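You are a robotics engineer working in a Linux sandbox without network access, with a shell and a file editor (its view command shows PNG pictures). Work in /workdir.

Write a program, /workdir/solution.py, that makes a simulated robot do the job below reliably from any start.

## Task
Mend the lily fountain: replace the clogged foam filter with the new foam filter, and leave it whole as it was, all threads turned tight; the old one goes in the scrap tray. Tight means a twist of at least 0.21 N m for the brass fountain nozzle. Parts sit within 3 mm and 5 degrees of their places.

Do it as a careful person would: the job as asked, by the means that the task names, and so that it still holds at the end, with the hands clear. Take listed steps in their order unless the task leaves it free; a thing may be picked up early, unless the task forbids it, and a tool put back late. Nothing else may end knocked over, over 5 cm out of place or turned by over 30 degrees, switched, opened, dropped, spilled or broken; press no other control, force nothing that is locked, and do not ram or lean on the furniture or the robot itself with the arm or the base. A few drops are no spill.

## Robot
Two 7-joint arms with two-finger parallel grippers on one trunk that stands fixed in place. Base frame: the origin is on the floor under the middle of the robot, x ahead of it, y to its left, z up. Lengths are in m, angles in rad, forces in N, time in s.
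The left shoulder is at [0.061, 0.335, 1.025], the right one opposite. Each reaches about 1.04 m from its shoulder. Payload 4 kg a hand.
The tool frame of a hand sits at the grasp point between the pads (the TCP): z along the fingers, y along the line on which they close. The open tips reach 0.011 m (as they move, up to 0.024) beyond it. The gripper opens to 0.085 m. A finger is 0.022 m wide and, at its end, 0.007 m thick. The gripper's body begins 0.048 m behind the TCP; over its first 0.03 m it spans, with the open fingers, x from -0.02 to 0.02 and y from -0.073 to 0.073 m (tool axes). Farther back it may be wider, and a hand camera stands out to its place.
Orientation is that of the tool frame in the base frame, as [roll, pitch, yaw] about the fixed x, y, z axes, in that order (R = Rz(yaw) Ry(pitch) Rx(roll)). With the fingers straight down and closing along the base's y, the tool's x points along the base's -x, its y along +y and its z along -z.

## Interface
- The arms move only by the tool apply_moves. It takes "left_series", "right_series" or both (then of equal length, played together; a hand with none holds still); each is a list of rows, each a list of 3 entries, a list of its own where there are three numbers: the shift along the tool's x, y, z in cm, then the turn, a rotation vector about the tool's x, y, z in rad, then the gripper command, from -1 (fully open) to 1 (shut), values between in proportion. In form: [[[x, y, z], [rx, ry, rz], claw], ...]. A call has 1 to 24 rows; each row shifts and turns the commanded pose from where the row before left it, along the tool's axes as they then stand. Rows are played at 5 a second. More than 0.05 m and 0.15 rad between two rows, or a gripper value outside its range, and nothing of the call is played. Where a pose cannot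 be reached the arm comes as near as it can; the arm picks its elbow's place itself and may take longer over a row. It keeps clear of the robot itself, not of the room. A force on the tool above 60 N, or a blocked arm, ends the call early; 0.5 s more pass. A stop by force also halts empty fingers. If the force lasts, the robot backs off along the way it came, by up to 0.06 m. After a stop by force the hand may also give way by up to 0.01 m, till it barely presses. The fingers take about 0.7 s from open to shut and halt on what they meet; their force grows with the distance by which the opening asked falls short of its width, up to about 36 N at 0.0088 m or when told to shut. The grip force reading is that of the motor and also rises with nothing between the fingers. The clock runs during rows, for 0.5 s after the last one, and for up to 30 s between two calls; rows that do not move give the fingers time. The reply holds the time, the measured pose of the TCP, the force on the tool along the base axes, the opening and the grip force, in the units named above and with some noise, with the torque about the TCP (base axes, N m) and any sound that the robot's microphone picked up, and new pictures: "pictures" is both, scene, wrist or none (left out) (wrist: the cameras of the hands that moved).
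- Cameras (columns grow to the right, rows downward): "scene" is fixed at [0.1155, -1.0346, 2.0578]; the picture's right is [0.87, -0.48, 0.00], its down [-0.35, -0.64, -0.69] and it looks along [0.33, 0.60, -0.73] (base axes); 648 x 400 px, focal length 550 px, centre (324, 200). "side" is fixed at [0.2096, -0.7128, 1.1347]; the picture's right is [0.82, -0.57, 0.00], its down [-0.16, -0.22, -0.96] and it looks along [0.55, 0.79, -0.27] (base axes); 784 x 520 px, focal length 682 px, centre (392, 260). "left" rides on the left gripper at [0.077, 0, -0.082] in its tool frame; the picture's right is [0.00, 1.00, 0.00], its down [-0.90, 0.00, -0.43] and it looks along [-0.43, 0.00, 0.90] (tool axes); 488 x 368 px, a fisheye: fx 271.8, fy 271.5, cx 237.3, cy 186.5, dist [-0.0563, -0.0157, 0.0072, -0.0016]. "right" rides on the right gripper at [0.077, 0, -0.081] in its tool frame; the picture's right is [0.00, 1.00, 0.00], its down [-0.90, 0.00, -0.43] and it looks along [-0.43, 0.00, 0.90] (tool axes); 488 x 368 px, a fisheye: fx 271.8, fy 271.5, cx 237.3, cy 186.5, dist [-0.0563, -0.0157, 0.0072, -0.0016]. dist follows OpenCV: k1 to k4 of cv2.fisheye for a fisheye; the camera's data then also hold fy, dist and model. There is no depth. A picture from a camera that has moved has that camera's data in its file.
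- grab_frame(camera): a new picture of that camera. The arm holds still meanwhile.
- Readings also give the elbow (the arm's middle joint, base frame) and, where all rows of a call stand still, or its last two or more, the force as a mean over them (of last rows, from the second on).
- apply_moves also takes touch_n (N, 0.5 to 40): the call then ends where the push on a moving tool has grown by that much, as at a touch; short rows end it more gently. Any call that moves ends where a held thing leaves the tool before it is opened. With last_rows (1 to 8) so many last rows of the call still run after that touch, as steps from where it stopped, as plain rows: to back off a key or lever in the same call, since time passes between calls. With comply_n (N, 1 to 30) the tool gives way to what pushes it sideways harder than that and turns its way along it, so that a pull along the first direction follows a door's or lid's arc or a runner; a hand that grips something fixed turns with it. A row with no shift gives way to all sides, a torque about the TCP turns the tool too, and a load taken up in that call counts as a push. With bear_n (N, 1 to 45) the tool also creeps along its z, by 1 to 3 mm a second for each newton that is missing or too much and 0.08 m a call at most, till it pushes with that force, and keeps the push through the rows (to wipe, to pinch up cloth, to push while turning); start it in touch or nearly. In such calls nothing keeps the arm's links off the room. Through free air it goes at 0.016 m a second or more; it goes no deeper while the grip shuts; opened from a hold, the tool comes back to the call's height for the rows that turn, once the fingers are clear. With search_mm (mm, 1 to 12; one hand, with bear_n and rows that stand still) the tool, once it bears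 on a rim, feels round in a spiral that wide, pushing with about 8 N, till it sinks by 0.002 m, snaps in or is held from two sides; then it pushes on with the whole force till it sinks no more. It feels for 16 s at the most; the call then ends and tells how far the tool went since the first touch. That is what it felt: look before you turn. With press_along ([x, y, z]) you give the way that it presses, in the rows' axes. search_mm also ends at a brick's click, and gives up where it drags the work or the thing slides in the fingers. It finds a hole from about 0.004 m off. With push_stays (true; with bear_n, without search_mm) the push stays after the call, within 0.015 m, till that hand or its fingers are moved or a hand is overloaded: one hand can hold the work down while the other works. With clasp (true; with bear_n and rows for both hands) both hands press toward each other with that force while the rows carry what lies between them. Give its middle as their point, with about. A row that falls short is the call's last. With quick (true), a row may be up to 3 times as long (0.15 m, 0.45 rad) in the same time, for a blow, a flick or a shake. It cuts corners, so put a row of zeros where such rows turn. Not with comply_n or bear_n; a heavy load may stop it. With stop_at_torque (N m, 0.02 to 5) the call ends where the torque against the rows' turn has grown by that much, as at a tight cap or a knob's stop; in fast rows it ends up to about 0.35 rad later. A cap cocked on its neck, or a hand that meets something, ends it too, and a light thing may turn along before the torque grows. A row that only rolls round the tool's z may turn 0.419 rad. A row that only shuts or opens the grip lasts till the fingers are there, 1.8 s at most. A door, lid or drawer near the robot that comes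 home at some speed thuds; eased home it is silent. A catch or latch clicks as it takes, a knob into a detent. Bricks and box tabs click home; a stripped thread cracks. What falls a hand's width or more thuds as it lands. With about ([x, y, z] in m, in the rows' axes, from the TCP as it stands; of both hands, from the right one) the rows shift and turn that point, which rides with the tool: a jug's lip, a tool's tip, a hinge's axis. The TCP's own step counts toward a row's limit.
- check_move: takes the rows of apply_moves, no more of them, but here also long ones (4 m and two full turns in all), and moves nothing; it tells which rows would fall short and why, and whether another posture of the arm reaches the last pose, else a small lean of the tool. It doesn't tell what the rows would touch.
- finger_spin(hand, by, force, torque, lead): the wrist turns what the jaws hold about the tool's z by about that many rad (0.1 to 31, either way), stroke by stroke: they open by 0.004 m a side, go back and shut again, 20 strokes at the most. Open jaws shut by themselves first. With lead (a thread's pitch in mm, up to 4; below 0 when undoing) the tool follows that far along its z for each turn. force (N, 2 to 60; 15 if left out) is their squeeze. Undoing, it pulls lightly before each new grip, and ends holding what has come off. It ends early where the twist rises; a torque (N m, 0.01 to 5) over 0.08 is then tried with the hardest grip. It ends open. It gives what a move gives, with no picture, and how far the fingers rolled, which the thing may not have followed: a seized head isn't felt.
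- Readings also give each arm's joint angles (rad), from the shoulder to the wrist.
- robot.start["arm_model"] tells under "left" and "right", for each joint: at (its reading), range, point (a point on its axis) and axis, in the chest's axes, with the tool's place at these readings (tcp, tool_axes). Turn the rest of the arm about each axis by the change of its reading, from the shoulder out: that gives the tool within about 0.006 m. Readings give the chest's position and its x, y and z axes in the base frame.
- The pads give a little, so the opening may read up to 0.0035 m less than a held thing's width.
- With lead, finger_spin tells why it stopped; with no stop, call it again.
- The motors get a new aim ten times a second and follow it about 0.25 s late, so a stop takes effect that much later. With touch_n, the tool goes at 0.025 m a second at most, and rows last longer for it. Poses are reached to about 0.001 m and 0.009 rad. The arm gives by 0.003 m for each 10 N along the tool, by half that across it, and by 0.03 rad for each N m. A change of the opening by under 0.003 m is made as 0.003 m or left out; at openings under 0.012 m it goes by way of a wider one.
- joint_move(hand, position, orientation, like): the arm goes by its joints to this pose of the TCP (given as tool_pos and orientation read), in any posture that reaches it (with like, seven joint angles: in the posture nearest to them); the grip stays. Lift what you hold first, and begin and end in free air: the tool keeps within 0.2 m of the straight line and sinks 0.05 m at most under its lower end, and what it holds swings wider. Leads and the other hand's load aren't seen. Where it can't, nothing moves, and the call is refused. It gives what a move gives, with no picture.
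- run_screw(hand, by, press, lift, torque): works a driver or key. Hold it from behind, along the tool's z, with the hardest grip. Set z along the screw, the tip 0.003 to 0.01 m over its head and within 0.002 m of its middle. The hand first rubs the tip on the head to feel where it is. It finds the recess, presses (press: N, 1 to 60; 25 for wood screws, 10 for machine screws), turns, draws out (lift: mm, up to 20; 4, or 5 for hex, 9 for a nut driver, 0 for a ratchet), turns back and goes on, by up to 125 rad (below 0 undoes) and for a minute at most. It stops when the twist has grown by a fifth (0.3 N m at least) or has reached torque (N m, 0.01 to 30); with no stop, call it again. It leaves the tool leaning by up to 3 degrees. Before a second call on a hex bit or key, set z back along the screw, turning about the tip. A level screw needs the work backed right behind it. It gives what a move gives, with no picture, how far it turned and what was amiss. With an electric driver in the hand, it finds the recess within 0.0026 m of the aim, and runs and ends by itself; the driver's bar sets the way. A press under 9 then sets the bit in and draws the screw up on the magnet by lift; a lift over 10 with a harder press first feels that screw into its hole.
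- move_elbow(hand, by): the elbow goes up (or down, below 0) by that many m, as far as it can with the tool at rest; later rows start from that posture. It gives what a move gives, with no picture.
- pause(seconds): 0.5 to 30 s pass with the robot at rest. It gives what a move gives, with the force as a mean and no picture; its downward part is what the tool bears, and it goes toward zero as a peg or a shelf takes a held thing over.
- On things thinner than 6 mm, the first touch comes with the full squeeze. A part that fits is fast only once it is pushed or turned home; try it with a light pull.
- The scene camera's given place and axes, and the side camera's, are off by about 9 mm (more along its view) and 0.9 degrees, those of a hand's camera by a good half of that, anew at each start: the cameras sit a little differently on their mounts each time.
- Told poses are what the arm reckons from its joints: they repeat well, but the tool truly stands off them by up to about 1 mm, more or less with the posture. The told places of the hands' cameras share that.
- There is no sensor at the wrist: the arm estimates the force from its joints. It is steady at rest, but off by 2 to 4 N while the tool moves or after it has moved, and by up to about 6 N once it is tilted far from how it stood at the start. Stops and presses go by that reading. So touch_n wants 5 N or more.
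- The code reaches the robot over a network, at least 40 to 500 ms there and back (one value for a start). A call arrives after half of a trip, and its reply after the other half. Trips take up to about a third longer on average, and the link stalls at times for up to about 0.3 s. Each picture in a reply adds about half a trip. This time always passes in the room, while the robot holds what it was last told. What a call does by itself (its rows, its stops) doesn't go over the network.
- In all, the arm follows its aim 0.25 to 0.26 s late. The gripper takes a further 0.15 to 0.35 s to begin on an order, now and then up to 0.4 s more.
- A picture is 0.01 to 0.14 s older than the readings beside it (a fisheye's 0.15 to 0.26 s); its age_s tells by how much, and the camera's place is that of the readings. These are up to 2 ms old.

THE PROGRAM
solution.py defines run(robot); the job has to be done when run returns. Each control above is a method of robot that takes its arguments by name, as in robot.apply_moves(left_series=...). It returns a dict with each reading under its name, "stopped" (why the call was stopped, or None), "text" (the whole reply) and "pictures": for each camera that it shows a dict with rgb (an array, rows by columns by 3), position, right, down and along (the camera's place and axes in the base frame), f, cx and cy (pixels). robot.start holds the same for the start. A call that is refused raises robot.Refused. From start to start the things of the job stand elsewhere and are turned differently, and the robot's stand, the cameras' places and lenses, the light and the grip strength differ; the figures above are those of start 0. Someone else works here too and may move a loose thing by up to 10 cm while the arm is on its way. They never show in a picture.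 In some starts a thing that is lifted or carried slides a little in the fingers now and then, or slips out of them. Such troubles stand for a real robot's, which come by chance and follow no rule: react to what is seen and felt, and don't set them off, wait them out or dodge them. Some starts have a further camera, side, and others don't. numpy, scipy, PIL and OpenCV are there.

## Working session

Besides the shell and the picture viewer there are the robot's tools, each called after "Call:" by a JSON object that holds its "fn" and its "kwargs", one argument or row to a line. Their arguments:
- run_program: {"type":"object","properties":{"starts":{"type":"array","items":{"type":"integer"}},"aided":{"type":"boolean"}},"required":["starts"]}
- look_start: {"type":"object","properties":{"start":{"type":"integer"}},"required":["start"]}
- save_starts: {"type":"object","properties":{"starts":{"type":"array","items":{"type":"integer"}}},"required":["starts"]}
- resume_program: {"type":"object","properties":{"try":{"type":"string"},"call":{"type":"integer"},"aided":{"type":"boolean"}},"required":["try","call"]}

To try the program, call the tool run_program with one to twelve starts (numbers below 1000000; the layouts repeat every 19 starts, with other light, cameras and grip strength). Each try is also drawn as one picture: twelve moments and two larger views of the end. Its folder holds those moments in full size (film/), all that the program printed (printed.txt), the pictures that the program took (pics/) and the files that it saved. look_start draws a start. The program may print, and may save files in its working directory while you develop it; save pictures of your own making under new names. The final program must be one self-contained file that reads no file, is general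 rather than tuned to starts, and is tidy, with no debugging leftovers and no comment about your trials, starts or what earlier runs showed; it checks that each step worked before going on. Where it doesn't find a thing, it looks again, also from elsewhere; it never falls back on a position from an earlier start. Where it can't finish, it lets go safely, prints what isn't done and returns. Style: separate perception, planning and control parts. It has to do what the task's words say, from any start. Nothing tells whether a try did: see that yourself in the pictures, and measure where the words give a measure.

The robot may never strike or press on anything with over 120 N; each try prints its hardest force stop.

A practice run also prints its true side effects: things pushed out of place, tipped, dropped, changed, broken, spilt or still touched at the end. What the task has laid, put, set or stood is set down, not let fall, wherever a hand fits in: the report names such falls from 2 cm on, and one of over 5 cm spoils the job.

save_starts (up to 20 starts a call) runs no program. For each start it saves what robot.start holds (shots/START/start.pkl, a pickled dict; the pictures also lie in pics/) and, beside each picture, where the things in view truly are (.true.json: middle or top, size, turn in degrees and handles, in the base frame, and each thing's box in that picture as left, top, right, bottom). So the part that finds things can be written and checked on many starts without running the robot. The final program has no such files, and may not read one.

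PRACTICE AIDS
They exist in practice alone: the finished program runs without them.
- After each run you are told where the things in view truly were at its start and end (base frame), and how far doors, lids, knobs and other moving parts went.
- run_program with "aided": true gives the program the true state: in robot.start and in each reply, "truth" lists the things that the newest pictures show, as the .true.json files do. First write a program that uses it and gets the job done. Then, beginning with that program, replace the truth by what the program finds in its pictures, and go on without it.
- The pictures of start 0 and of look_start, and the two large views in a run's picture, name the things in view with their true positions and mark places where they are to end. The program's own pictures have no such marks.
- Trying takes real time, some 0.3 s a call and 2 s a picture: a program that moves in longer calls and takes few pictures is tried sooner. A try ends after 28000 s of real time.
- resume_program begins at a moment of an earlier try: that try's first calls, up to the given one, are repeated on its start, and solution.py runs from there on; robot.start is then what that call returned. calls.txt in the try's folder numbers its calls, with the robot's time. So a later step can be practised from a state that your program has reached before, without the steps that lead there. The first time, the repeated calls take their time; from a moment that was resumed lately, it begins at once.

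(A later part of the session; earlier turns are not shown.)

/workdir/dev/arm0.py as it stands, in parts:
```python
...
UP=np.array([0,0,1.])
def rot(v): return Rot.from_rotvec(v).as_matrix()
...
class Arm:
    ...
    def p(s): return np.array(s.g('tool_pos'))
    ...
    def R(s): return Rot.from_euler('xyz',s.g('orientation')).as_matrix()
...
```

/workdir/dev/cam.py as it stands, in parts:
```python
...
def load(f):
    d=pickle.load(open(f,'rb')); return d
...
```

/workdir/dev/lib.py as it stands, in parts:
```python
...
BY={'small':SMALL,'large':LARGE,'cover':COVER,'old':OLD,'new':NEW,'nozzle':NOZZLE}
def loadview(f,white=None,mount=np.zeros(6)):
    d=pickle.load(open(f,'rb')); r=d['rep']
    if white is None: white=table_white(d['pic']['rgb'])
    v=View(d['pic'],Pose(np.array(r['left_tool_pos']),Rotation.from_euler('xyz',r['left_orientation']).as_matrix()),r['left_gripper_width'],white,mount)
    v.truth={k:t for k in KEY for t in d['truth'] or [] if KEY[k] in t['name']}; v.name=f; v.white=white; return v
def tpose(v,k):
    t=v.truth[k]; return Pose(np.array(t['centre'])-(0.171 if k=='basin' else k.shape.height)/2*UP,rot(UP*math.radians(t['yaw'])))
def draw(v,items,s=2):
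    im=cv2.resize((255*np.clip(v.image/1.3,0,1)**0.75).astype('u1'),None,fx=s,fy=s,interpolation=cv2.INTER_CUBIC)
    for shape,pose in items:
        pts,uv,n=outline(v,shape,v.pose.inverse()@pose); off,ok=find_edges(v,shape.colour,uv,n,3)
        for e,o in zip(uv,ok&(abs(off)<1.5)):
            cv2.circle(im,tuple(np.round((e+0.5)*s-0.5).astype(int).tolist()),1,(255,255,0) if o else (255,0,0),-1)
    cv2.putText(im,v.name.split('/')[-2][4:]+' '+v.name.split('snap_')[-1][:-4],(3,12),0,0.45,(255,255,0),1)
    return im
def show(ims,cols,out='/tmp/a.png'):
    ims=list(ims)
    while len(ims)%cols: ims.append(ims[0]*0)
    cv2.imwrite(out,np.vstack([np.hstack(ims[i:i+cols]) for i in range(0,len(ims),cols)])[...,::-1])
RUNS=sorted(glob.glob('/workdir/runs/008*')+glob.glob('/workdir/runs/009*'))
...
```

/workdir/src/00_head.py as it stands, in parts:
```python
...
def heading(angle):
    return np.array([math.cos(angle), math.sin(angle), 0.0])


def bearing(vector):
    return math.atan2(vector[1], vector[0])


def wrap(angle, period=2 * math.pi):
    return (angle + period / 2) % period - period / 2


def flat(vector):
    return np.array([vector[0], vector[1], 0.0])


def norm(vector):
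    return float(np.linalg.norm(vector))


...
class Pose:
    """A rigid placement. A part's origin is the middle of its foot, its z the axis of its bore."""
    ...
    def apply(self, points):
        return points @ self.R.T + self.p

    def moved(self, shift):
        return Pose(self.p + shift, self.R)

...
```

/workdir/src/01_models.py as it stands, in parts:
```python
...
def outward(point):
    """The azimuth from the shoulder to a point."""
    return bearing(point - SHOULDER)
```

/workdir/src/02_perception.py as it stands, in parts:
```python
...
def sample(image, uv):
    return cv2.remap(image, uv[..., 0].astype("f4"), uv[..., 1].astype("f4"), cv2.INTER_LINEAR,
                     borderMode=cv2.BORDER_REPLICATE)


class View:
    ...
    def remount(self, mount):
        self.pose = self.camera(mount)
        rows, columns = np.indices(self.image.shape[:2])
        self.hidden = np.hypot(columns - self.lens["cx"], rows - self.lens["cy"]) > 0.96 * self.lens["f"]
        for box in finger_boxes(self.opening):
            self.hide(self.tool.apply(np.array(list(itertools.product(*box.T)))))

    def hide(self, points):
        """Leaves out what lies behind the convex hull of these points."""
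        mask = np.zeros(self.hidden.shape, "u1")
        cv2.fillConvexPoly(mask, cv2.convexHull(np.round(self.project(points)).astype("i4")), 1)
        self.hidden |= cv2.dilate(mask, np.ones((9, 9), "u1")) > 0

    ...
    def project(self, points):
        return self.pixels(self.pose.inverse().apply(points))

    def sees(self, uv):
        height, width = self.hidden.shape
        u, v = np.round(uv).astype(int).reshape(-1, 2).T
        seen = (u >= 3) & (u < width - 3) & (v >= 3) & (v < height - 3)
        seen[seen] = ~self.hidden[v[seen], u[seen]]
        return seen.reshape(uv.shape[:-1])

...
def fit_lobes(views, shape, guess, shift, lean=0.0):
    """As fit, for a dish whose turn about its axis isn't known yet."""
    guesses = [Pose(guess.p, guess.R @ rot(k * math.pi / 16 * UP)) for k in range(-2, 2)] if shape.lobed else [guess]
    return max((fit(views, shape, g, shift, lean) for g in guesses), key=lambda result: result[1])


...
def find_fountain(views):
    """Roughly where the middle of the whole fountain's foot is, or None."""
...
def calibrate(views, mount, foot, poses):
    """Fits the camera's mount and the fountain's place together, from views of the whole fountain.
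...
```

```bash
cd /workdir; cat > dev/t5.py <<'E'
exec(open('/workdir/dev/lib.py').read())
rng=np.random.default_rng(0); CAL={}; stats={}
for r in RUNS:
    fs=sorted(glob.glob(r+'/snap*left.pkl')); w=loadview(fs[0]).white; vs=[loadview(f,w) for f in fs[:5]]; t=time.time()
    true=tpose(vs[0],'basin').p; foot=true+rng.normal(0,0.005,3)
    poses={p:fit_lobes(vs[:1],p.shape,Pose(foot+p.seat*UP),0.01)[0] for p in (LARGE,SMALL,NOZZLE)}
    m,foot,poses,s=calibrate(vs,np.zeros(6),foot,poses)
    for v in vs: v.remount(m)
    m,foot,poses,s=calibrate(vs,m,foot,poses)
    yaw=[math.degrees(wrap(bearing(poses[p].R[:,0])-math.radians(vs[0].truth[p]['yaw']),math.pi/4)) for p in (LARGE,SMALL)]
    print(r[14:],m*1000,(foot-true)*1000,np.array(yaw),'%.2f %.1fs'%(s,time.time()-t)); CAL[r]=(w,m,foot)
    for f in fs[4:]:
        n,tag=f.split('snap_')[1].split('_')[1:3]
        if n not in BY or tag not in('on','hover','at','ref','grip','top','pre','done','put','left','low','in'): continue
        v=loadview(f,w,m); p=BY[n]
        if p not in v.truth or v.truth[p]['tilt']>3: continue
        tp=tpose(v,p); g=tp.moved(rng.normal(0,0.0015,3))
        q,s=fit([v],p.shape,g,(0.005,0.005,0.001 if tag in('hover','left') else 0.005))
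        stats.setdefault((n,tag),[]).append([*(rot(-bearing(-v.tool.R[:,0])*UP)@(q.p-tp.p-(foot-true))*1000),s*100])
pickle.dump(CAL,open('dev/cal3.pkl','wb'))
for k in sorted(stats):
    a=np.array(stats[k]); print('%-7s%-6s'%k,len(a),'mean',a.mean(0),'sd',a.std(0)[:3],'min support',a[:,3].min().round())
E
python3 dev/t5.py
```

```text
008_start0 [ -2.7   0.5   0.1   4.9   5.6 -12. ] [ 1.1 -0.1 -1.5] [0.1 0.1] 0.75 0.5s
008_start1 [  2.4   3.9  -6.4   0.4   7.8 -10.6] [-0.4 -0.3  1.1] [1.2 1.2] 0.75 0.5s
008_start2 [ -1.5  -2.3   5.7 -13.1   5.1  13.3] [-0.6  1.  -3.4] [0.4 0.2] 0.75 0.5s
008_start4 [-0.2 -0.4 -4.9 -5.6  7.2  0.3] [ 0.  -0.6 -1.2] [0.6 0.8] 0.73 0.5s
009_start10 [-5.   2.8 -2.2  0.4  3.9 -2.9] [ 0.9 -0.3 -0.8] [0.8 0.7] 0.76 0.5s
009_start11 [ 0.2  0.1 -0.2 -4.3  3.2 -8.5] [-1.3 -0.1 -1.4] [-0. -0.] 0.75 0.5s
009_start12 [ 3.1 -0.2  4.9 -1.9  5.2  1.7] [-0.  -0.7 -0.8] [-0.2 -0.3] 0.74 0.5s
009_start13 [-6.3 -4.7  6.   1.  -9.8  0.1] [-0.6 -0.2 -0.3] [0.1 0.1] 0.75 0.5s
009_start14 [ 0.2 -3.  -5.1 -9.6  2.4  3.5] [-0.1 -0.7 -1.6] [-0.1 -0.6] 0.73 0.5s
009_start15 [  1.    4.2 -10.2  -1.9   1.6  13.2] [-1.5  0.  -1.4] [0.3 0.5] 0.77 0.5s
009_start3 [ 5.2 -1.2  2.3  5.7  4.6 -0.4] [-0.   1.  -0.8] [-0.3 -0.2] 0.76 0.5s
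009_start5 [-3.6  3.4 -2.3 11.4  0.1 -7.4] [-0.4  1.8 -1.1] [0.1 0.1] 0.77 0.5s
009_start6 [ 7.7 -2.5 -5.  -0.4 -1.8 -2.7] [ 0.8 -0.8 -0.9] [0.2 0.2] 0.75 0.5s
009_start7 [ 1.9 -2.3  0.9 -8.  -0.2  3.8] [ 0.4 -0.5  0.4] [0.6 0.6] 0.75 0.5s
009_start8 [ 5.2 -3.  -1.3 -7.  -4.  -2.5] [-0.2  1.  -1.3] [0.3 0.2] 0.75 0.5s
009_start9 [-1.8 -1.9  3.3 -3.7 12.5 -6.9] [-0.4  0.2  0.4] [0.5 0.4] 0.74 0.5s
cover  at     23 mean [ 0.1  0.   0.5 80.8] sd [0.8 0.9 0.9] min support 19.0
cover  done   9 mean [ 0.6 -0.1  0.4 82.4] sd [0.8 0.5 0.3] min support 72.0
cover  grip   10 mean [-0.2 -0.1  1.4 84. ] sd [1.6 0.8 2.4] min support 38.0
cover  hover  23 mean [-0.2 -0.2  0.6 81.4] sd [0.9 0.7 0.6] min support 52.0
cover  in     12 mean [ 0.3 -0.3  0.5 84.9] sd [0.7 0.4 0.3] min support 77.0
cover  left   13 mean [ 0.1 -0.   0.8 88.3] sd [0.8 1.  0.8] min support 27.0
cover  low    13 mean [ 0.2 -0.3  0.5 68.1] sd [1.  0.7 0.4] min support 60.0
cover  pre    9 mean [ 0.4 -0.1  0.5 81.8] sd [0.7 0.5 0.2] min support 71.0
cover  put    13 mean [ 0.  -0.1  0.6 82. ] sd [0.9 0.8 0.5] min support 51.0
cover  ref    13 mean [ 0.1 -0.2  0.7 86.6] sd [0.9 0.6 0.3] min support 77.0
cover  top    13 mean [ 0.4 -0.1  0.4 82.8] sd [0.9 0.4 0.5] min support 68.0
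large  at     22 mean [ 0.1 -0.1  1.1 91.9] sd [0.7 0.5 0.4] min support 79.0
large  done   9 mean [ 0.2 -0.1  1.  89.1] sd [0.5 0.4 0.3] min support 78.0
large  grip   9 mean [ 0.3 -0.1  0.1 92.9] sd [0.7 0.7 0.3] min support 81.0
large  hover  22 mean [-0.  -0.2  0.9 97.5] sd [0.8 0.6 0.3] min support 91.0
large  in     12 mean [ 0.7 -0.   0.3 84. ] sd [0.8 0.5 0.4] min support 52.0
large  left   13 mean [ 0.5  0.   0.8 99.5] sd [0.8 0.7 0.6] min support 97.0
large  low    13 mean [ 0.1 -0.1  0.5 92.9] sd [1.  0.6 0.4] min support 83.0
large  pre    9 mean [ 0.5 -0.   0.8 87. ] sd [0.6 0.4 0.2] min support 71.0
large  put    13 mean [ 0.3  0.   1.  93.6] sd [0.8 0.5 0.3] min support 87.0
large  ref    13 mean [ 0.2 -0.   0.5 90.2] sd [0.6 0.6 0.5] min support 80.0
large  top    13 mean [ 0.1 -0.1  0.6 88.4] sd [0.7 0.5 0.5] min support 75.0
new    at     13 mean [ 0.  -0.2  0.8 97.9] sd [1.  0.7 0.4] min support 92.0
new    done   10 mean [-0.3  0.1  0.   7. ] sd [4.4 1.4 2.6] min support 0.0
new    grip   13 mean [ 1.3  0.3  0.4 86.1] sd [1.3 0.7 0.5] min support 72.0
new    hover  13 mean [ 0.  -0.2  0.6 99.9] sd [0.8 0.6 0.3] min support 99.0
new    in     12 mean [ 1.6 -0.1  0.1 25.1] sd [3.2 1.5 1.4] min support 0.0
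new    pre    10 mean [ 1.1  0.4  0.3 73. ] sd [1.4 1.  0.5] min support 0.0
nozzle at     9 mean [ 0.4 -0.3  0.3 88.6] sd [0.6 0.5 0.6] min support 82.0
nozzle grip   9 mean [ 0.6 -0.3 -0.5 76.6] sd [2.3 0.4 4. ] min support 51.0
nozzle hover  9 mean [ 0.2 -0.3  0.1 91.3] sd [1.1 0.3 1.9] min support 80.0
nozzle in     13 mean [-0.6 -0.1  0.6 80.7] sd [2.2 0.7 3.3] min support 67.0
nozzle left   13 mean [-0.4 -0.3  0.3 91.9] sd [1.1 0.5 1.6] min support 84.0
nozzle low    13 mean [-0.5 -0.2  1.3 85.9] sd [0.7 0.5 0.4] min support 76.0
nozzle on     16 mean [-0.5 -0.1  1.1 73.8] sd [0.4 0.1 0.7] min support 69.0
nozzle pre    9 mean [-1.5  0.1  2.3 78.2] sd [0.6 0.9 0.6] min support 68.0
nozzle put    13 mean [ 0.2 -0.3  0.  88.8] sd [0.7 0.4 0.6] min support 82.0
nozzle ref    16 mean [-0.8  0.   1.7 79.2] sd [0.5 0.2 0.6] min support 70.0
old    at     7 mean [-0.1  0.5 -1.9 20.5] sd [1.8 1.8 1.9] min support 8.0
old    hover  13 mean [ 0.3 -0.3  0.3 64.4] sd [2.1 0.7 0.5] min support 36.0
old    left   13 mean [ 0.2  0.2  0.3 80.1] sd [0.8 0.6 0.4] min support 57.0
old    low    13 mean [ 0.9  0.2  0.5 87.8] sd [0.8 0.7 0.6] min support 58.0
old    put    13 mean [ 0.4  0.   0.4 47.3] sd [1.7 0.6 0.5] min support 36.0
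old    ref    7 mean [ 2.7 -0.3 -3.4 20.2] sd [8.4 1.9 2.6] min support 11.0
old    top    13 mean [ 0.9 -0.2  0.5 93. ] sd [0.8 0.6 0.5] min support 76.0
small  at     22 mean [ 0.2 -0.3  0.4 82.6] sd [1.  0.4 0.5] min support 69.0
small  done   9 mean [ 0.7 -0.2  0.4 80.3] sd [0.6 0.5 0.2] min support 75.0
small  grip   9 mean [ 0.  -0.3  0.6 87.6] sd [0.7 0.6 0.2] min support 81.0
small  hover  22 mean [-0.5 -0.3  0.8 92.2] sd [0.7 0.6 0.4] min support 82.0
small  in     13 mean [ 0.4 -0.3  0.6 77.1] sd [0.5 0.5 0.3] min support 62.0
small  left   13 mean [-0.5 -0.3  0.6 97. ] sd [0.8 0.7 0.5] min support 89.0
small  low    13 mean [-0.2 -0.3  0.5 80.8] sd [1.1 0.7 0.4] min support 70.0
small  pre    9 mean [ 0.  -0.   0.8 82.2] sd [0.6 0.6 0.2] min support 59.0
small  put    13 mean [-0.2 -0.3  0.4 85.4] sd [0.9 0.7 0.4] min support 78.0
small  ref    13 mean [ 0.2 -0.1  0.5 75.3] sd [0.7 0.5 0.3] min support 67.0
small  top    13 mean [-0.1 -0.   0.8 78.4] sd [0.7 0.5 0.4] min support 68.0
```

```bash
cd /workdir; cat > dev/t6.py <<'E'
exec(open('/workdir/dev/lib.py').read())
CAL=pickle.load(open('dev/cal3.pkl','rb')); res={}
want=[tuple(a.split('_')) for a in sys.argv[1:]]
for r in RUNS:
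    w,m,foot=CAL[r]
    for f in sorted(glob.glob(r+'/snap*left.pkl')):
        n,tag=(f.split('snap_')[1].split('_')+[''])[1:3]
        if (n,tag) not in want: continue
        v=loadview(f,w,m); p=BY[n]
        if p not in v.truth or v.truth[p]['tilt']>3: continue
        tp=tpose(v,p); q,s=fit([v],p.shape,tp,0.005); res.setdefault((n,tag),[]).append((s-50*norm(q.p-tp.p),s,v,p,q,tp))
ims=[]
for k in want:
    for _,s,v,p,q,tp in sorted(res[k],key=lambda x:x[0])[:2]:
        im=draw(v,[(p.shape,q)],2)[230:700,250:730].copy(); cv2.putText(im,'%s %s %.2f %s'%(v.name.split('/')[-2][4:],k,s,(q.p-tp.p)*1000),(3,14),0,0.42,(255,255,255),1); ims.append(im)
show(ims,4)
E
python3 dev/t6.py new_done old_at cover_at nozzle_grip nozzle_in nozzle_left
```

```text
(no output)
```

View /tmp/a.png

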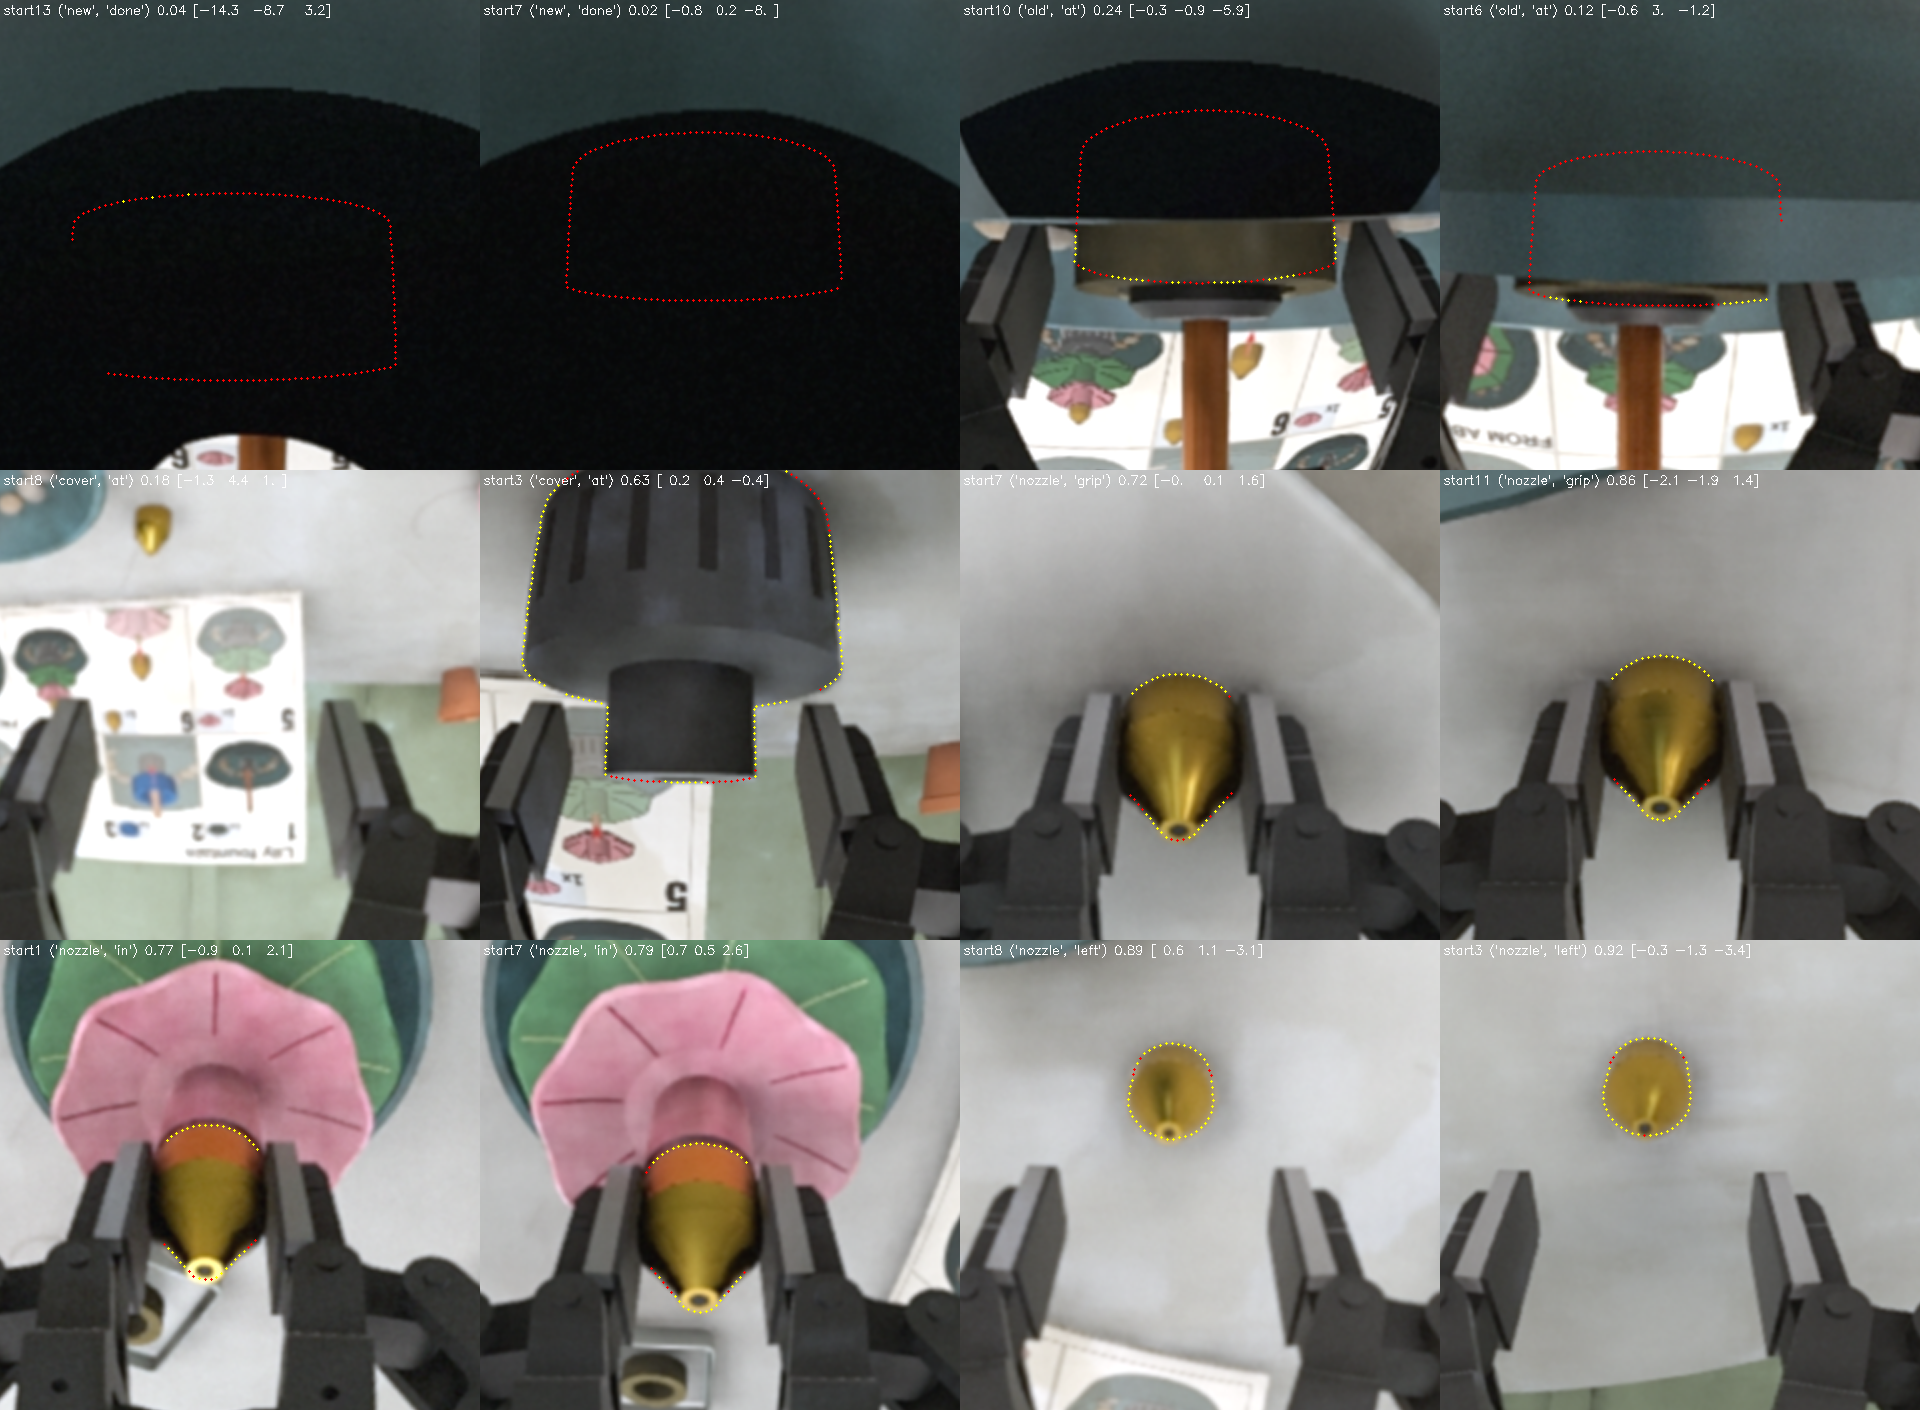

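```bash
cd /workdir; cat > src/02b_table.py <<'E'

CELL, CORNER, CELLS = 0.0025, np.array([0.1, -0.8]), (480, 720)    # a grid over the table; rows go along x


def cell_of(points):
    return tuple(np.clip(np.round((points[..., i] - CORNER[i]) / CELL).astype(int), 0, CELLS[i] - 1) for i in (0, 1))


def grid_points(height):
    rows, columns = np.indices(CELLS)
    return np.dstack([CORNER[0] + CELL * rows, CORNER[1] + CELL * columns, np.full(CELLS, height)])


def disc(radius):
    size = 2 * round(radius / CELL) + 1
    return cv2.getStructuringElement(cv2.MORPH_ELLIPSE, (size, size))


def steepness(view):
    """How fast the colour changes, per pixel along the rows and along the columns."""
    log = np.log(view.image)
    return [cv2.Sobel(log, cv2.CV_32F, *order) / 8 for order in ((1, 0), (0, 1))]


def bare_table(views, foot):
    """The grid cells where the smooth surface on which the fountain stands is seen."""
    points = grid_points(foot[2])
    distance = np.linalg.norm(points - foot, axis=2)
    around = (distance > 0.13) & (distance < 0.25)
    bare = np.zeros(CELLS, bool)
    for view in views:
        a, b, brightness = view.chroma
        smooth = np.hypot(*steepness(view)).mean(2) < 0.022
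        pale = (np.hypot(a, b) < 0.13) & (brightness > 0.55) & ~view.hidden
        _, regions = cv2.connectedComponents(cv2.erode((smooth & pale).astype("u1"), np.ones((3, 3))), connectivity=4)
        uv = view.project(points)
        regions = cv2.remap(regions.astype("f4"), uv.astype("f4"), None, cv2.INTER_NEAREST).astype(int) * view.sees(uv)
        counts = np.bincount(regions[around], minlength=regions.max() + 1)
        counts[0] = 0
        bare |= counts[regions] > 0.07 * around.sum()
    return cv2.morphologyEx(bare.astype("u1"), cv2.MORPH_CLOSE, disc(0.015)) > 0


def tray_rim(turn, margin=0.0, count=12):
    """Points along each of the four sides of the tray's rim, from its middle, with their normals."""
    half, along = np.array(TRAY[:2]) / 2 + margin, np.linspace(-0.8, 0.8, count)[:, None]
    normals = [heading(turn + k * math.pi / 2) for k in range(4)]
    return (np.array([half[k % 2] * normals[k] + half[1 - k % 2] * along * normals[(k + 1) % 4] for k in range(4)]),
            np.array(normals))


def find_tray(views, middles, table):
    """The tray's pose, found by its four straight rims among these places, and how clear they are."""
    points = grid_points(table + TRAY[2])
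    maps = []
    for view in views:
        uv = view.project(points)
        flat_view = np.log(sample(view.image.mean(2), uv))
        maps.append(([cv2.Sobel(flat_view, cv2.CV_32F, *order) / 8 for order in ((0, 1), (1, 0))], view.sees(uv)))
    best = (None, 0.0)
    for turn in np.arange(0, math.pi, math.pi / 36):
        sides = []
        for side, normal in zip(*tray_rim(turn)):
            cells = cell_of(middles[:, None] + side)
            total = count = 0
            for (along_x, along_y), seen in maps:
                gx, gy = along_x[cells], along_y[cells]
                across, lengthwise = abs(gx * normal[0] + gy * normal[1]), abs(gx * normal[1] - gy * normal[0])
                total = total + (seen[cells] * np.clip((across - 2 * lengthwise) / 0.04, 0, 1)).sum(1)
                count = count + seen[cells].sum(1)
            sides.append(total / np.maximum(count, len(side) / 2))
        score = np.sort(sides, axis=0).T @ [0.4, 0.3, 0.2, 0.1]
        if len(score) and score.max() > best[1]:
            best = (Pose(flat(middles[score.argmax()]) + table * UP, rot(turn * UP)), score.max())
    return best

E
cat > dev/t7.py <<'E'
exec(open('/workdir/dev/lib.py').read())
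ims=[]
for r in sorted(glob.glob('runs/011*')):
    fs=sorted(glob.glob(r+'/snap*')); w=loadview(fs[1]).white; vs=[loadview(f,w) for f in fs]; t=time.time()
    foot=find_fountain(vs); bare=bare_table(vs,foot); t1=time.time()
    pts=grid_points(foot[2])
    holes=ndimage.binary_fill_holes(bare)&~bare
    ring=disc(0.115).astype('f4'); ring-=np.pad(disc(0.09),10); near=cv2.filter2D(bare.astype('f4'),-1,ring/ring.sum())
    cand=(near>0.5)&~bare&(np.linalg.norm(pts-foot,axis=2)>0.15); cand[1::2]=0; cand[:,1::2]=0
    tray,s=find_tray(vs,pts[cand],foot[2]); tt=next(v.truth['tray'] for v in vs if 'tray' in v.truth)
    print(r,cand.sum(),'%.2f'%s,(tray.p-tt['top'])*1000,round(math.degrees(wrap(bearing(tray.R[:,0])-math.radians(tt['yaw']),math.pi))),tt['size'],'%.1f %.1f'%(t1-t,time.time()-t1))
    im=np.zeros((*CELLS,3),'f4'); n=np.zeros(CELLS)
    for v in vs:
        uv=v.project(pts); k=v.sees(uv); im+=sample(v.image,uv)*k[...,None]; n+=k
    im=(255*np.clip(im/np.maximum(n,1)[...,None]/1.3,0,1)).astype('u1')
    cv2.drawContours(im,cv2.findContours(bare.astype('u1'),cv2.RETR_LIST,cv2.CHAIN_APPROX_NONE)[0],-1,(255,0,0),1)
    im[cell_of(tray.p+tray_rim(bearing(tray.R[:,0]),count=60)[0])]=(255,255,0)
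    ims.append(im[50:420,40:700][::-1,::-1].copy())
show(ims,3)
E
python3 dev/t7.py
```

```text
runs/011_start0 3240 0.76 [-2.  -1.  -4.8] -2 [0.124, 0.094] 0.2 0.5
runs/011_start21 1783 0.77 [-13.   -1.    6.2] -3 [0.124, 0.094] 0.2 0.3
runs/011_start25 2426 0.76 [-21.   -6.  -10.2] 0 [0.124, 0.094] 0.3 0.5
runs/011_start28 1502 0.70 [-3.   2.  -9.2] 2 [0.124, 0.094] 0.2 0.3
runs/011_start32 2447 0.80 [-5.  -3.   2.6] -1 [0.124, 0.094] 0.3 0.5
runs/011_start35 2039 0.64 [-8.  15.  -2.6] -1 [0.124, 0.094] 0.5 0.4
runs/011_start36 1653 0.67 [-6.  -6.   2.6] -3 [0.124, 0.094] 0.5 0.4
runs/011_start37 1590 0.76 [-20.    1.    0.7] -2 [0.124, 0.094] 0.5 0.3
```

View /tmp/a.png

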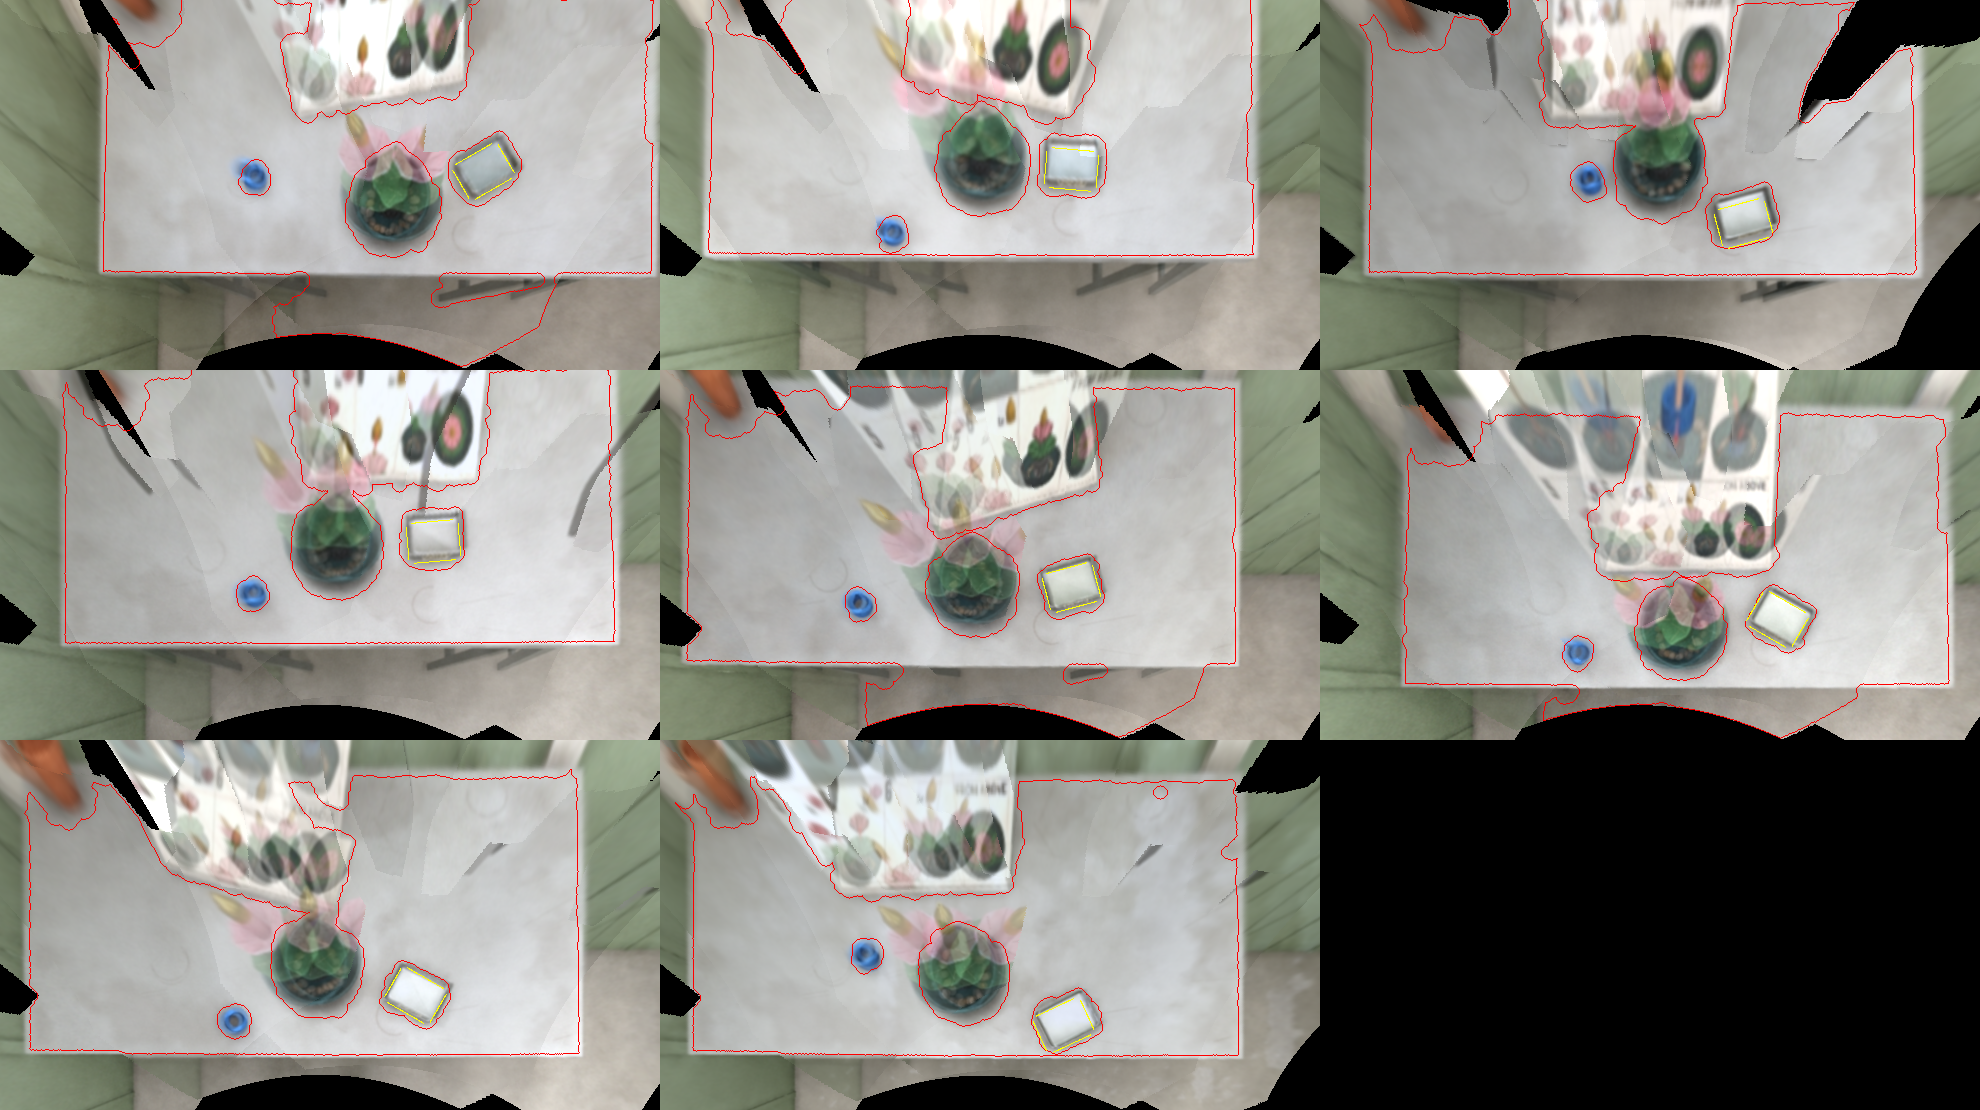

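```bash
cd /workdir; python3 - <<'E'
s=open('src/02b_table.py').read()
a=s.index('def steepness'); 
s=s[:a]+'''def slopes(image):
    """How fast an image changes from row to row and from column to column."""
    return [cv2.Sobel(image, cv2.CV_32F, *order) / 8 for order in ((0, 1), (1, 0))]


def bare_table(views, foot):
    """The grid cells where the smooth, pale surface on which the fountain stands is seen."""
    points = grid_points(foot[2])
    around = abs(np.linalg.norm(points - foot, axis=2) - 0.18) < 0.05
    bare = np.zeros(CELLS, bool)
    for view in views:
        a, b, brightness = view.chroma
        smooth = np.hypot(*slopes(np.log(view.image))).mean(2) < 0.022
        pale = (np.hypot(a, b) < 0.13) & (brightness > 0.55) & ~view.hidden
        _, regions = cv2.connectedComponents(cv2.erode((smooth & pale).astype("u1"), np.ones((3, 3))), connectivity=4)
        uv = view.project(points)
        regions = cv2.remap(regions.astype("f4"), uv.astype("f4"), None, cv2.INTER_NEAREST).astype(int) * view.sees(uv)
        counts = np.bincount(regions[around & (regions > 0)], minlength=1)
        if counts.max() > 0.22 * around.sum():
            bare |= regions == counts.argmax()
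    return cv2.morphologyEx(bare.astype("u1"), cv2.MORPH_CLOSE, disc(0.015)) > 0


def tray_places(bare, foot):
    """Points of the grid where a thing of the tray's size is surrounded by bare table."""
    points = grid_points(foot[2])
    ring = (disc(0.115) - np.pad(disc(0.09), round(0.025 / CELL))).astype("f4")
    surrounded = cv2.filter2D(bare.astype("f4"), -1, ring / ring.sum()) > 0.5
    return points[surrounded & ~bare & (np.linalg.norm(points - foot, axis=2) > BASIN.radius + TRAY[1] / 2)]


def find_tray(views, places):
    """The tray's pose, by the upper and lower edges of its four walls, or None. Its middle is at one of the places."""
    if not len(places):
        return None
    table = places[0, 2]
    maps = []
    for view, height in itertools.product(views, (TRAY_FLOOR / 2, TRAY[2])):
        uv = view.project(grid_points(table + height))
        maps.append((*slopes(np.log(sample(view.image.mean(2), uv))), view.sees(uv)))
    along = np.linspace(-0.4, 0.4, 8)[:, None]
    best, best_score = None, 0.25
    for turn in np.arange(0, math.pi, math.pi / 36):
        walls = []
        for k in range(4):
            out, lengthwise = heading(turn + k * math.pi / 2), heading(turn + (k + 1) * math.pi / 2)
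            cells = cell_of(places[:, None] + (TRAY[k % 2] / 2 - 0.0015) * out + TRAY[1 - k % 2] * along * lengthwise)
            total = count = 0
            for by_x, by_y, seen in maps:
                slope = np.stack([by_x[cells], by_y[cells]], -1)
                edge = np.clip((abs(slope @ out[:2]) - 2 * abs(slope @ lengthwise[:2])) / 0.06, 0, 1)
                total, count = total + (edge * seen[cells]).sum(1), count + seen[cells].sum(1)
            walls.append(total / np.maximum(count, len(along)))
        scores = np.sort(walls, axis=0).T @ [0.35, 0.3, 0.2, 0.15]    # the faintest wall counts most
        if scores.max() > best_score:
            best, best_score = Pose(places[scores.argmax()], rot(turn * UP)), scores.max()
    return best

'''
open('src/02b_table.py','w').write(s)
E
cat > dev/t7.py <<'E'
exec(open('/workdir/dev/lib.py').read())
exec(open('src/02b_table.py').read().replace('    return best\n','    return best,best_score\n'))
for r in sorted(glob.glob('runs/011*')):
    fs=sorted(glob.glob(r+'/snap*')); w=loadview(fs[1]).white; vs=[loadview(f,w) for f in fs]; t=time.time()
    foot=find_fountain(vs); m,foot,_,_=calibrate(vs,np.zeros(6),foot,{p:fit_lobes(vs,p.shape,Pose(foot+p.seat*UP),0.01)[0] for p in (LARGE,SMALL)})
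    for v in vs: v.remount(m)
    bare=bare_table(vs,foot); t1=time.time(); pl=tray_places(bare,foot)
    tray,s=find_tray(vs,pl); tt=next(v.truth['tray'] for v in vs if 'tray' in v.truth)
    print(r,(foot-tpose(vs[1],'basin').p)*1000,'front %.3f'%grid_points(0)[bare][:,0].min(),len(pl),'%.2f'%s,(tray.p-tt['top'])*1000,round(math.degrees(wrap(bearing(tray.R[:,0])-math.radians(tt['yaw']),math.pi))),'%.1f %.1f'%(t1-t,time.time()-t1))
CAL=pickle.load(open('dev/cal3.pkl','rb')); st={}; wind=[]
for r in RUNS:
    w,m,foot=CAL[r]
    for f in sorted(glob.glob(r+'/snap*left.pkl')):
        n,tag=(f.split('snap_')[1].split('_')+[''])[1:3]
        rep=pickle.load(open(f,'rb'))['rep']; q=rep['left_joint angles']; R=Rotation.from_euler('xyz',rep['left_orientation']).as_matrix()
        wind.append(wrap(bearing(R[:,1])-math.pi/2-outward(np.array(rep['left_tool_pos']))-math.pi+q[6]+q[4]*math.cos(q[5])))
        if n not in BY or tag not in('top','pre','high','on','hover'): continue
        v=loadview(f,w,m)
        if 'basin' not in v.truth or norm(flat(v.tool.p-foot))>0.03: continue
        if tag in('top','pre'): v.hide(tpose(v,BY[n]).apply(BY[n].shape.points))
        t0=tpose(loadview(sorted(glob.glob(r+'/snap*left.pkl'))[0],w,m),'basin').p
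        q,s=fit([v],BASIN,Pose(foot+[0.002,-0.002,0]),(0.01,0.01,0))
        st.setdefault((n,tag),[]).append([*(rot(-bearing(-v.tool.R[:,0])*UP)@(q.p-foot-(tpose(v,'basin').p-t0))*1000)[:2],s*100])
print('wind err',np.percentile(wind,[0,1,50,99,100]))
for k in sorted(st):
    a=np.array(st[k]); print('%-7s%-6s'%k,len(a),'mean',a.mean(0),'sd',a.std(0)[:2],'min support',a[:,2].min().round())
E
python3 dev/t7.py
```

```text
runs/011_start0 [ 2.5 -1.3 -1.8] front 0.468 8294 0.71 [ 0.5 -3.5 -5.3] -2 0.5 2.2
runs/011_start21 [ 2.8 -0.9  8.8] front 0.517 7641 0.60 [ 2.  -1.   5.3] -3 0.4 2.1
runs/011_start25 [ 4.1 -2.9 -4.7] front 0.465 9174 0.80 [ 1.5 -3.5 -8.2] 0 0.5 2.3
runs/011_start28 [ 3.   0.2 -5.9] front 0.468 6446 0.64 [-0.5 -3.  -9.4] 2 0.4 1.7
runs/011_start32 [-0.   1.   5.2] front 0.415 7954 0.78 [ 0.  -0.5  1.7] -1 0.6 2.1
runs/011_start35 [-0.8  1.9  0.3] front 0.365 7048 0.72 [-3.   2.5 -3.2] -1 0.7 2.0
runs/011_start36 [ 1.8 -0.7  4.9] front 0.368 6886 0.82 [ 1.5 -1.   1.4] 2 0.7 1.8
runs/011_start37 [-0.6  0.6  3.3] front 0.365 6739 0.73 [-0.   1.  -0.2] -2 0.7 1.8
wind err [-2.5 -2.  -0.8  0.7  1.6]
cover  high   13 mean [ 0.6 -0.6 93. ] sd [1.1 1.2] min support 84.0
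cover  hover  13 mean [-0.2  0.  86.2] sd [0.7 0.7] min support 47.0
cover  pre    9 mean [-0.1 -0.7 93.8] sd [1.  0.8] min support 93.0
cover  top    13 mean [ 0.2 -0.4 93.3] sd [1.1 0.8] min support 88.0
large  high   13 mean [-0.6 -0.3 36.4] sd [0.8 1. ] min support 34.0
large  hover  13 mean [-0.8 -0.1 39.3] sd [0.7 0.7] min support 36.0
large  pre    9 mean [ 0.1 -0.5 94.4] sd [0.8 0.9] min support 94.0
large  top    13 mean [ 0.4 -0.4 93.4] sd [0.7 0.9] min support 87.0
new    pre    10 mean [ 0.8 -0.5 93. ] sd [1.5 1.1] min support 82.0
nozzle on     16 mean [ 0.   0.2 78.6] sd [0.2 0.2] min support 76.0
nozzle pre    9 mean [-0.1  0.7 87.7] sd [0.8 0.6] min support 86.0
old    high   13 mean [ 0.6 -0.5 93.4] sd [1.3 1. ] min support 89.0
old    hover  13 mean [-0.4  0.1 62.6] sd [0.9 0.6] min support 38.0
old    top    13 mean [ 0.6 -0.3 92.6] sd [1.4 0.8] min support 86.0
small  high   13 mean [-0.5 -0.3 36.3] sd [0.9 0.9] min support 33.0
small  hover  13 mean [-0.6 -0.2 36.1] sd [0.8 0.7] min support 33.0
small  pre    9 mean [-0.7 -0.7 35.9] sd [0.6 0.9] min support 32.0
small  top    13 mean [-0.4 -0.3 35.9] sd [0.9 0.7] min support 32.0
```

```bash
cd /workdir; cat > /tmp/w.py <<'E'
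exec(open('/workdir/dev/lib.py').read())
rows=[]
for r in RUNS:
    for f in sorted(glob.glob(r+'/snap*left.pkl'))[::2]:
        rep=pickle.load(open(f,'rb'))['rep']; q=rep['left_joint angles']; R=Rotation.from_euler('xyz',rep['left_orientation']).as_matrix()
        base=bearing(R[:,1])-math.pi/2-outward(np.array(rep['left_tool_pos']))-math.pi
        rows.append([math.acos(-R[2,2]),wrap(base+q[6]),wrap(base+q[6]+q[4]*math.cos(q[5])),wrap(base+q[6]-q[4]*math.cos(q[5])),*q])
a=np.array(rows); np.set_printoptions(precision=2)
for m in (a[:,0]<0.3,a[:,0]>0.3): print(np.percentile(a[m],[0,5,50,95,100],axis=0))
E
python3 /tmp/w.py; ls src
```

```text
[[ 0.   -1.14 -0.78 -1.65 -1.03  0.43 -1.5   0.18 -1.11  0.92 -2.89]
 [ 0.   -1.01 -0.63 -1.5  -0.88  0.68 -1.37  0.47 -1.02  1.07 -2.36]
 [ 0.   -0.15 -0.13 -0.13  0.22  1.04 -0.54  1.27  0.44  1.44  1.28]
 [ 0.01  0.68  0.67  0.67  0.98  1.3   1.41  1.84  1.31  1.7   2.66]
 [ 0.01  0.82  0.9   0.75  1.12  1.44  1.66  1.95  1.42  1.8   2.7 ]]
[[ 0.34 -2.45 -2.55 -3.06 -1.02  0.19 -1.61  0.91 -1.6   0.57 -2.96]
 [ 0.6  -2.07 -1.73 -2.78 -0.69  0.47 -1.46  1.52  0.88  0.89  0.6 ]
 [ 0.75 -1.53 -0.94 -2.1  -0.17  0.96 -1.07  1.94  1.87  1.22  1.17]
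 [ 0.76 -0.71 -0.17 -0.98  0.24  1.27 -0.71  2.34  2.19  1.49  1.94]
 [ 0.82  0.94  0.96  3.11  1.21  1.43  2.14  2.53  2.33  1.83  2.39]]
00_head.py
01_models.py
02_perception.py
02b_table.py
```

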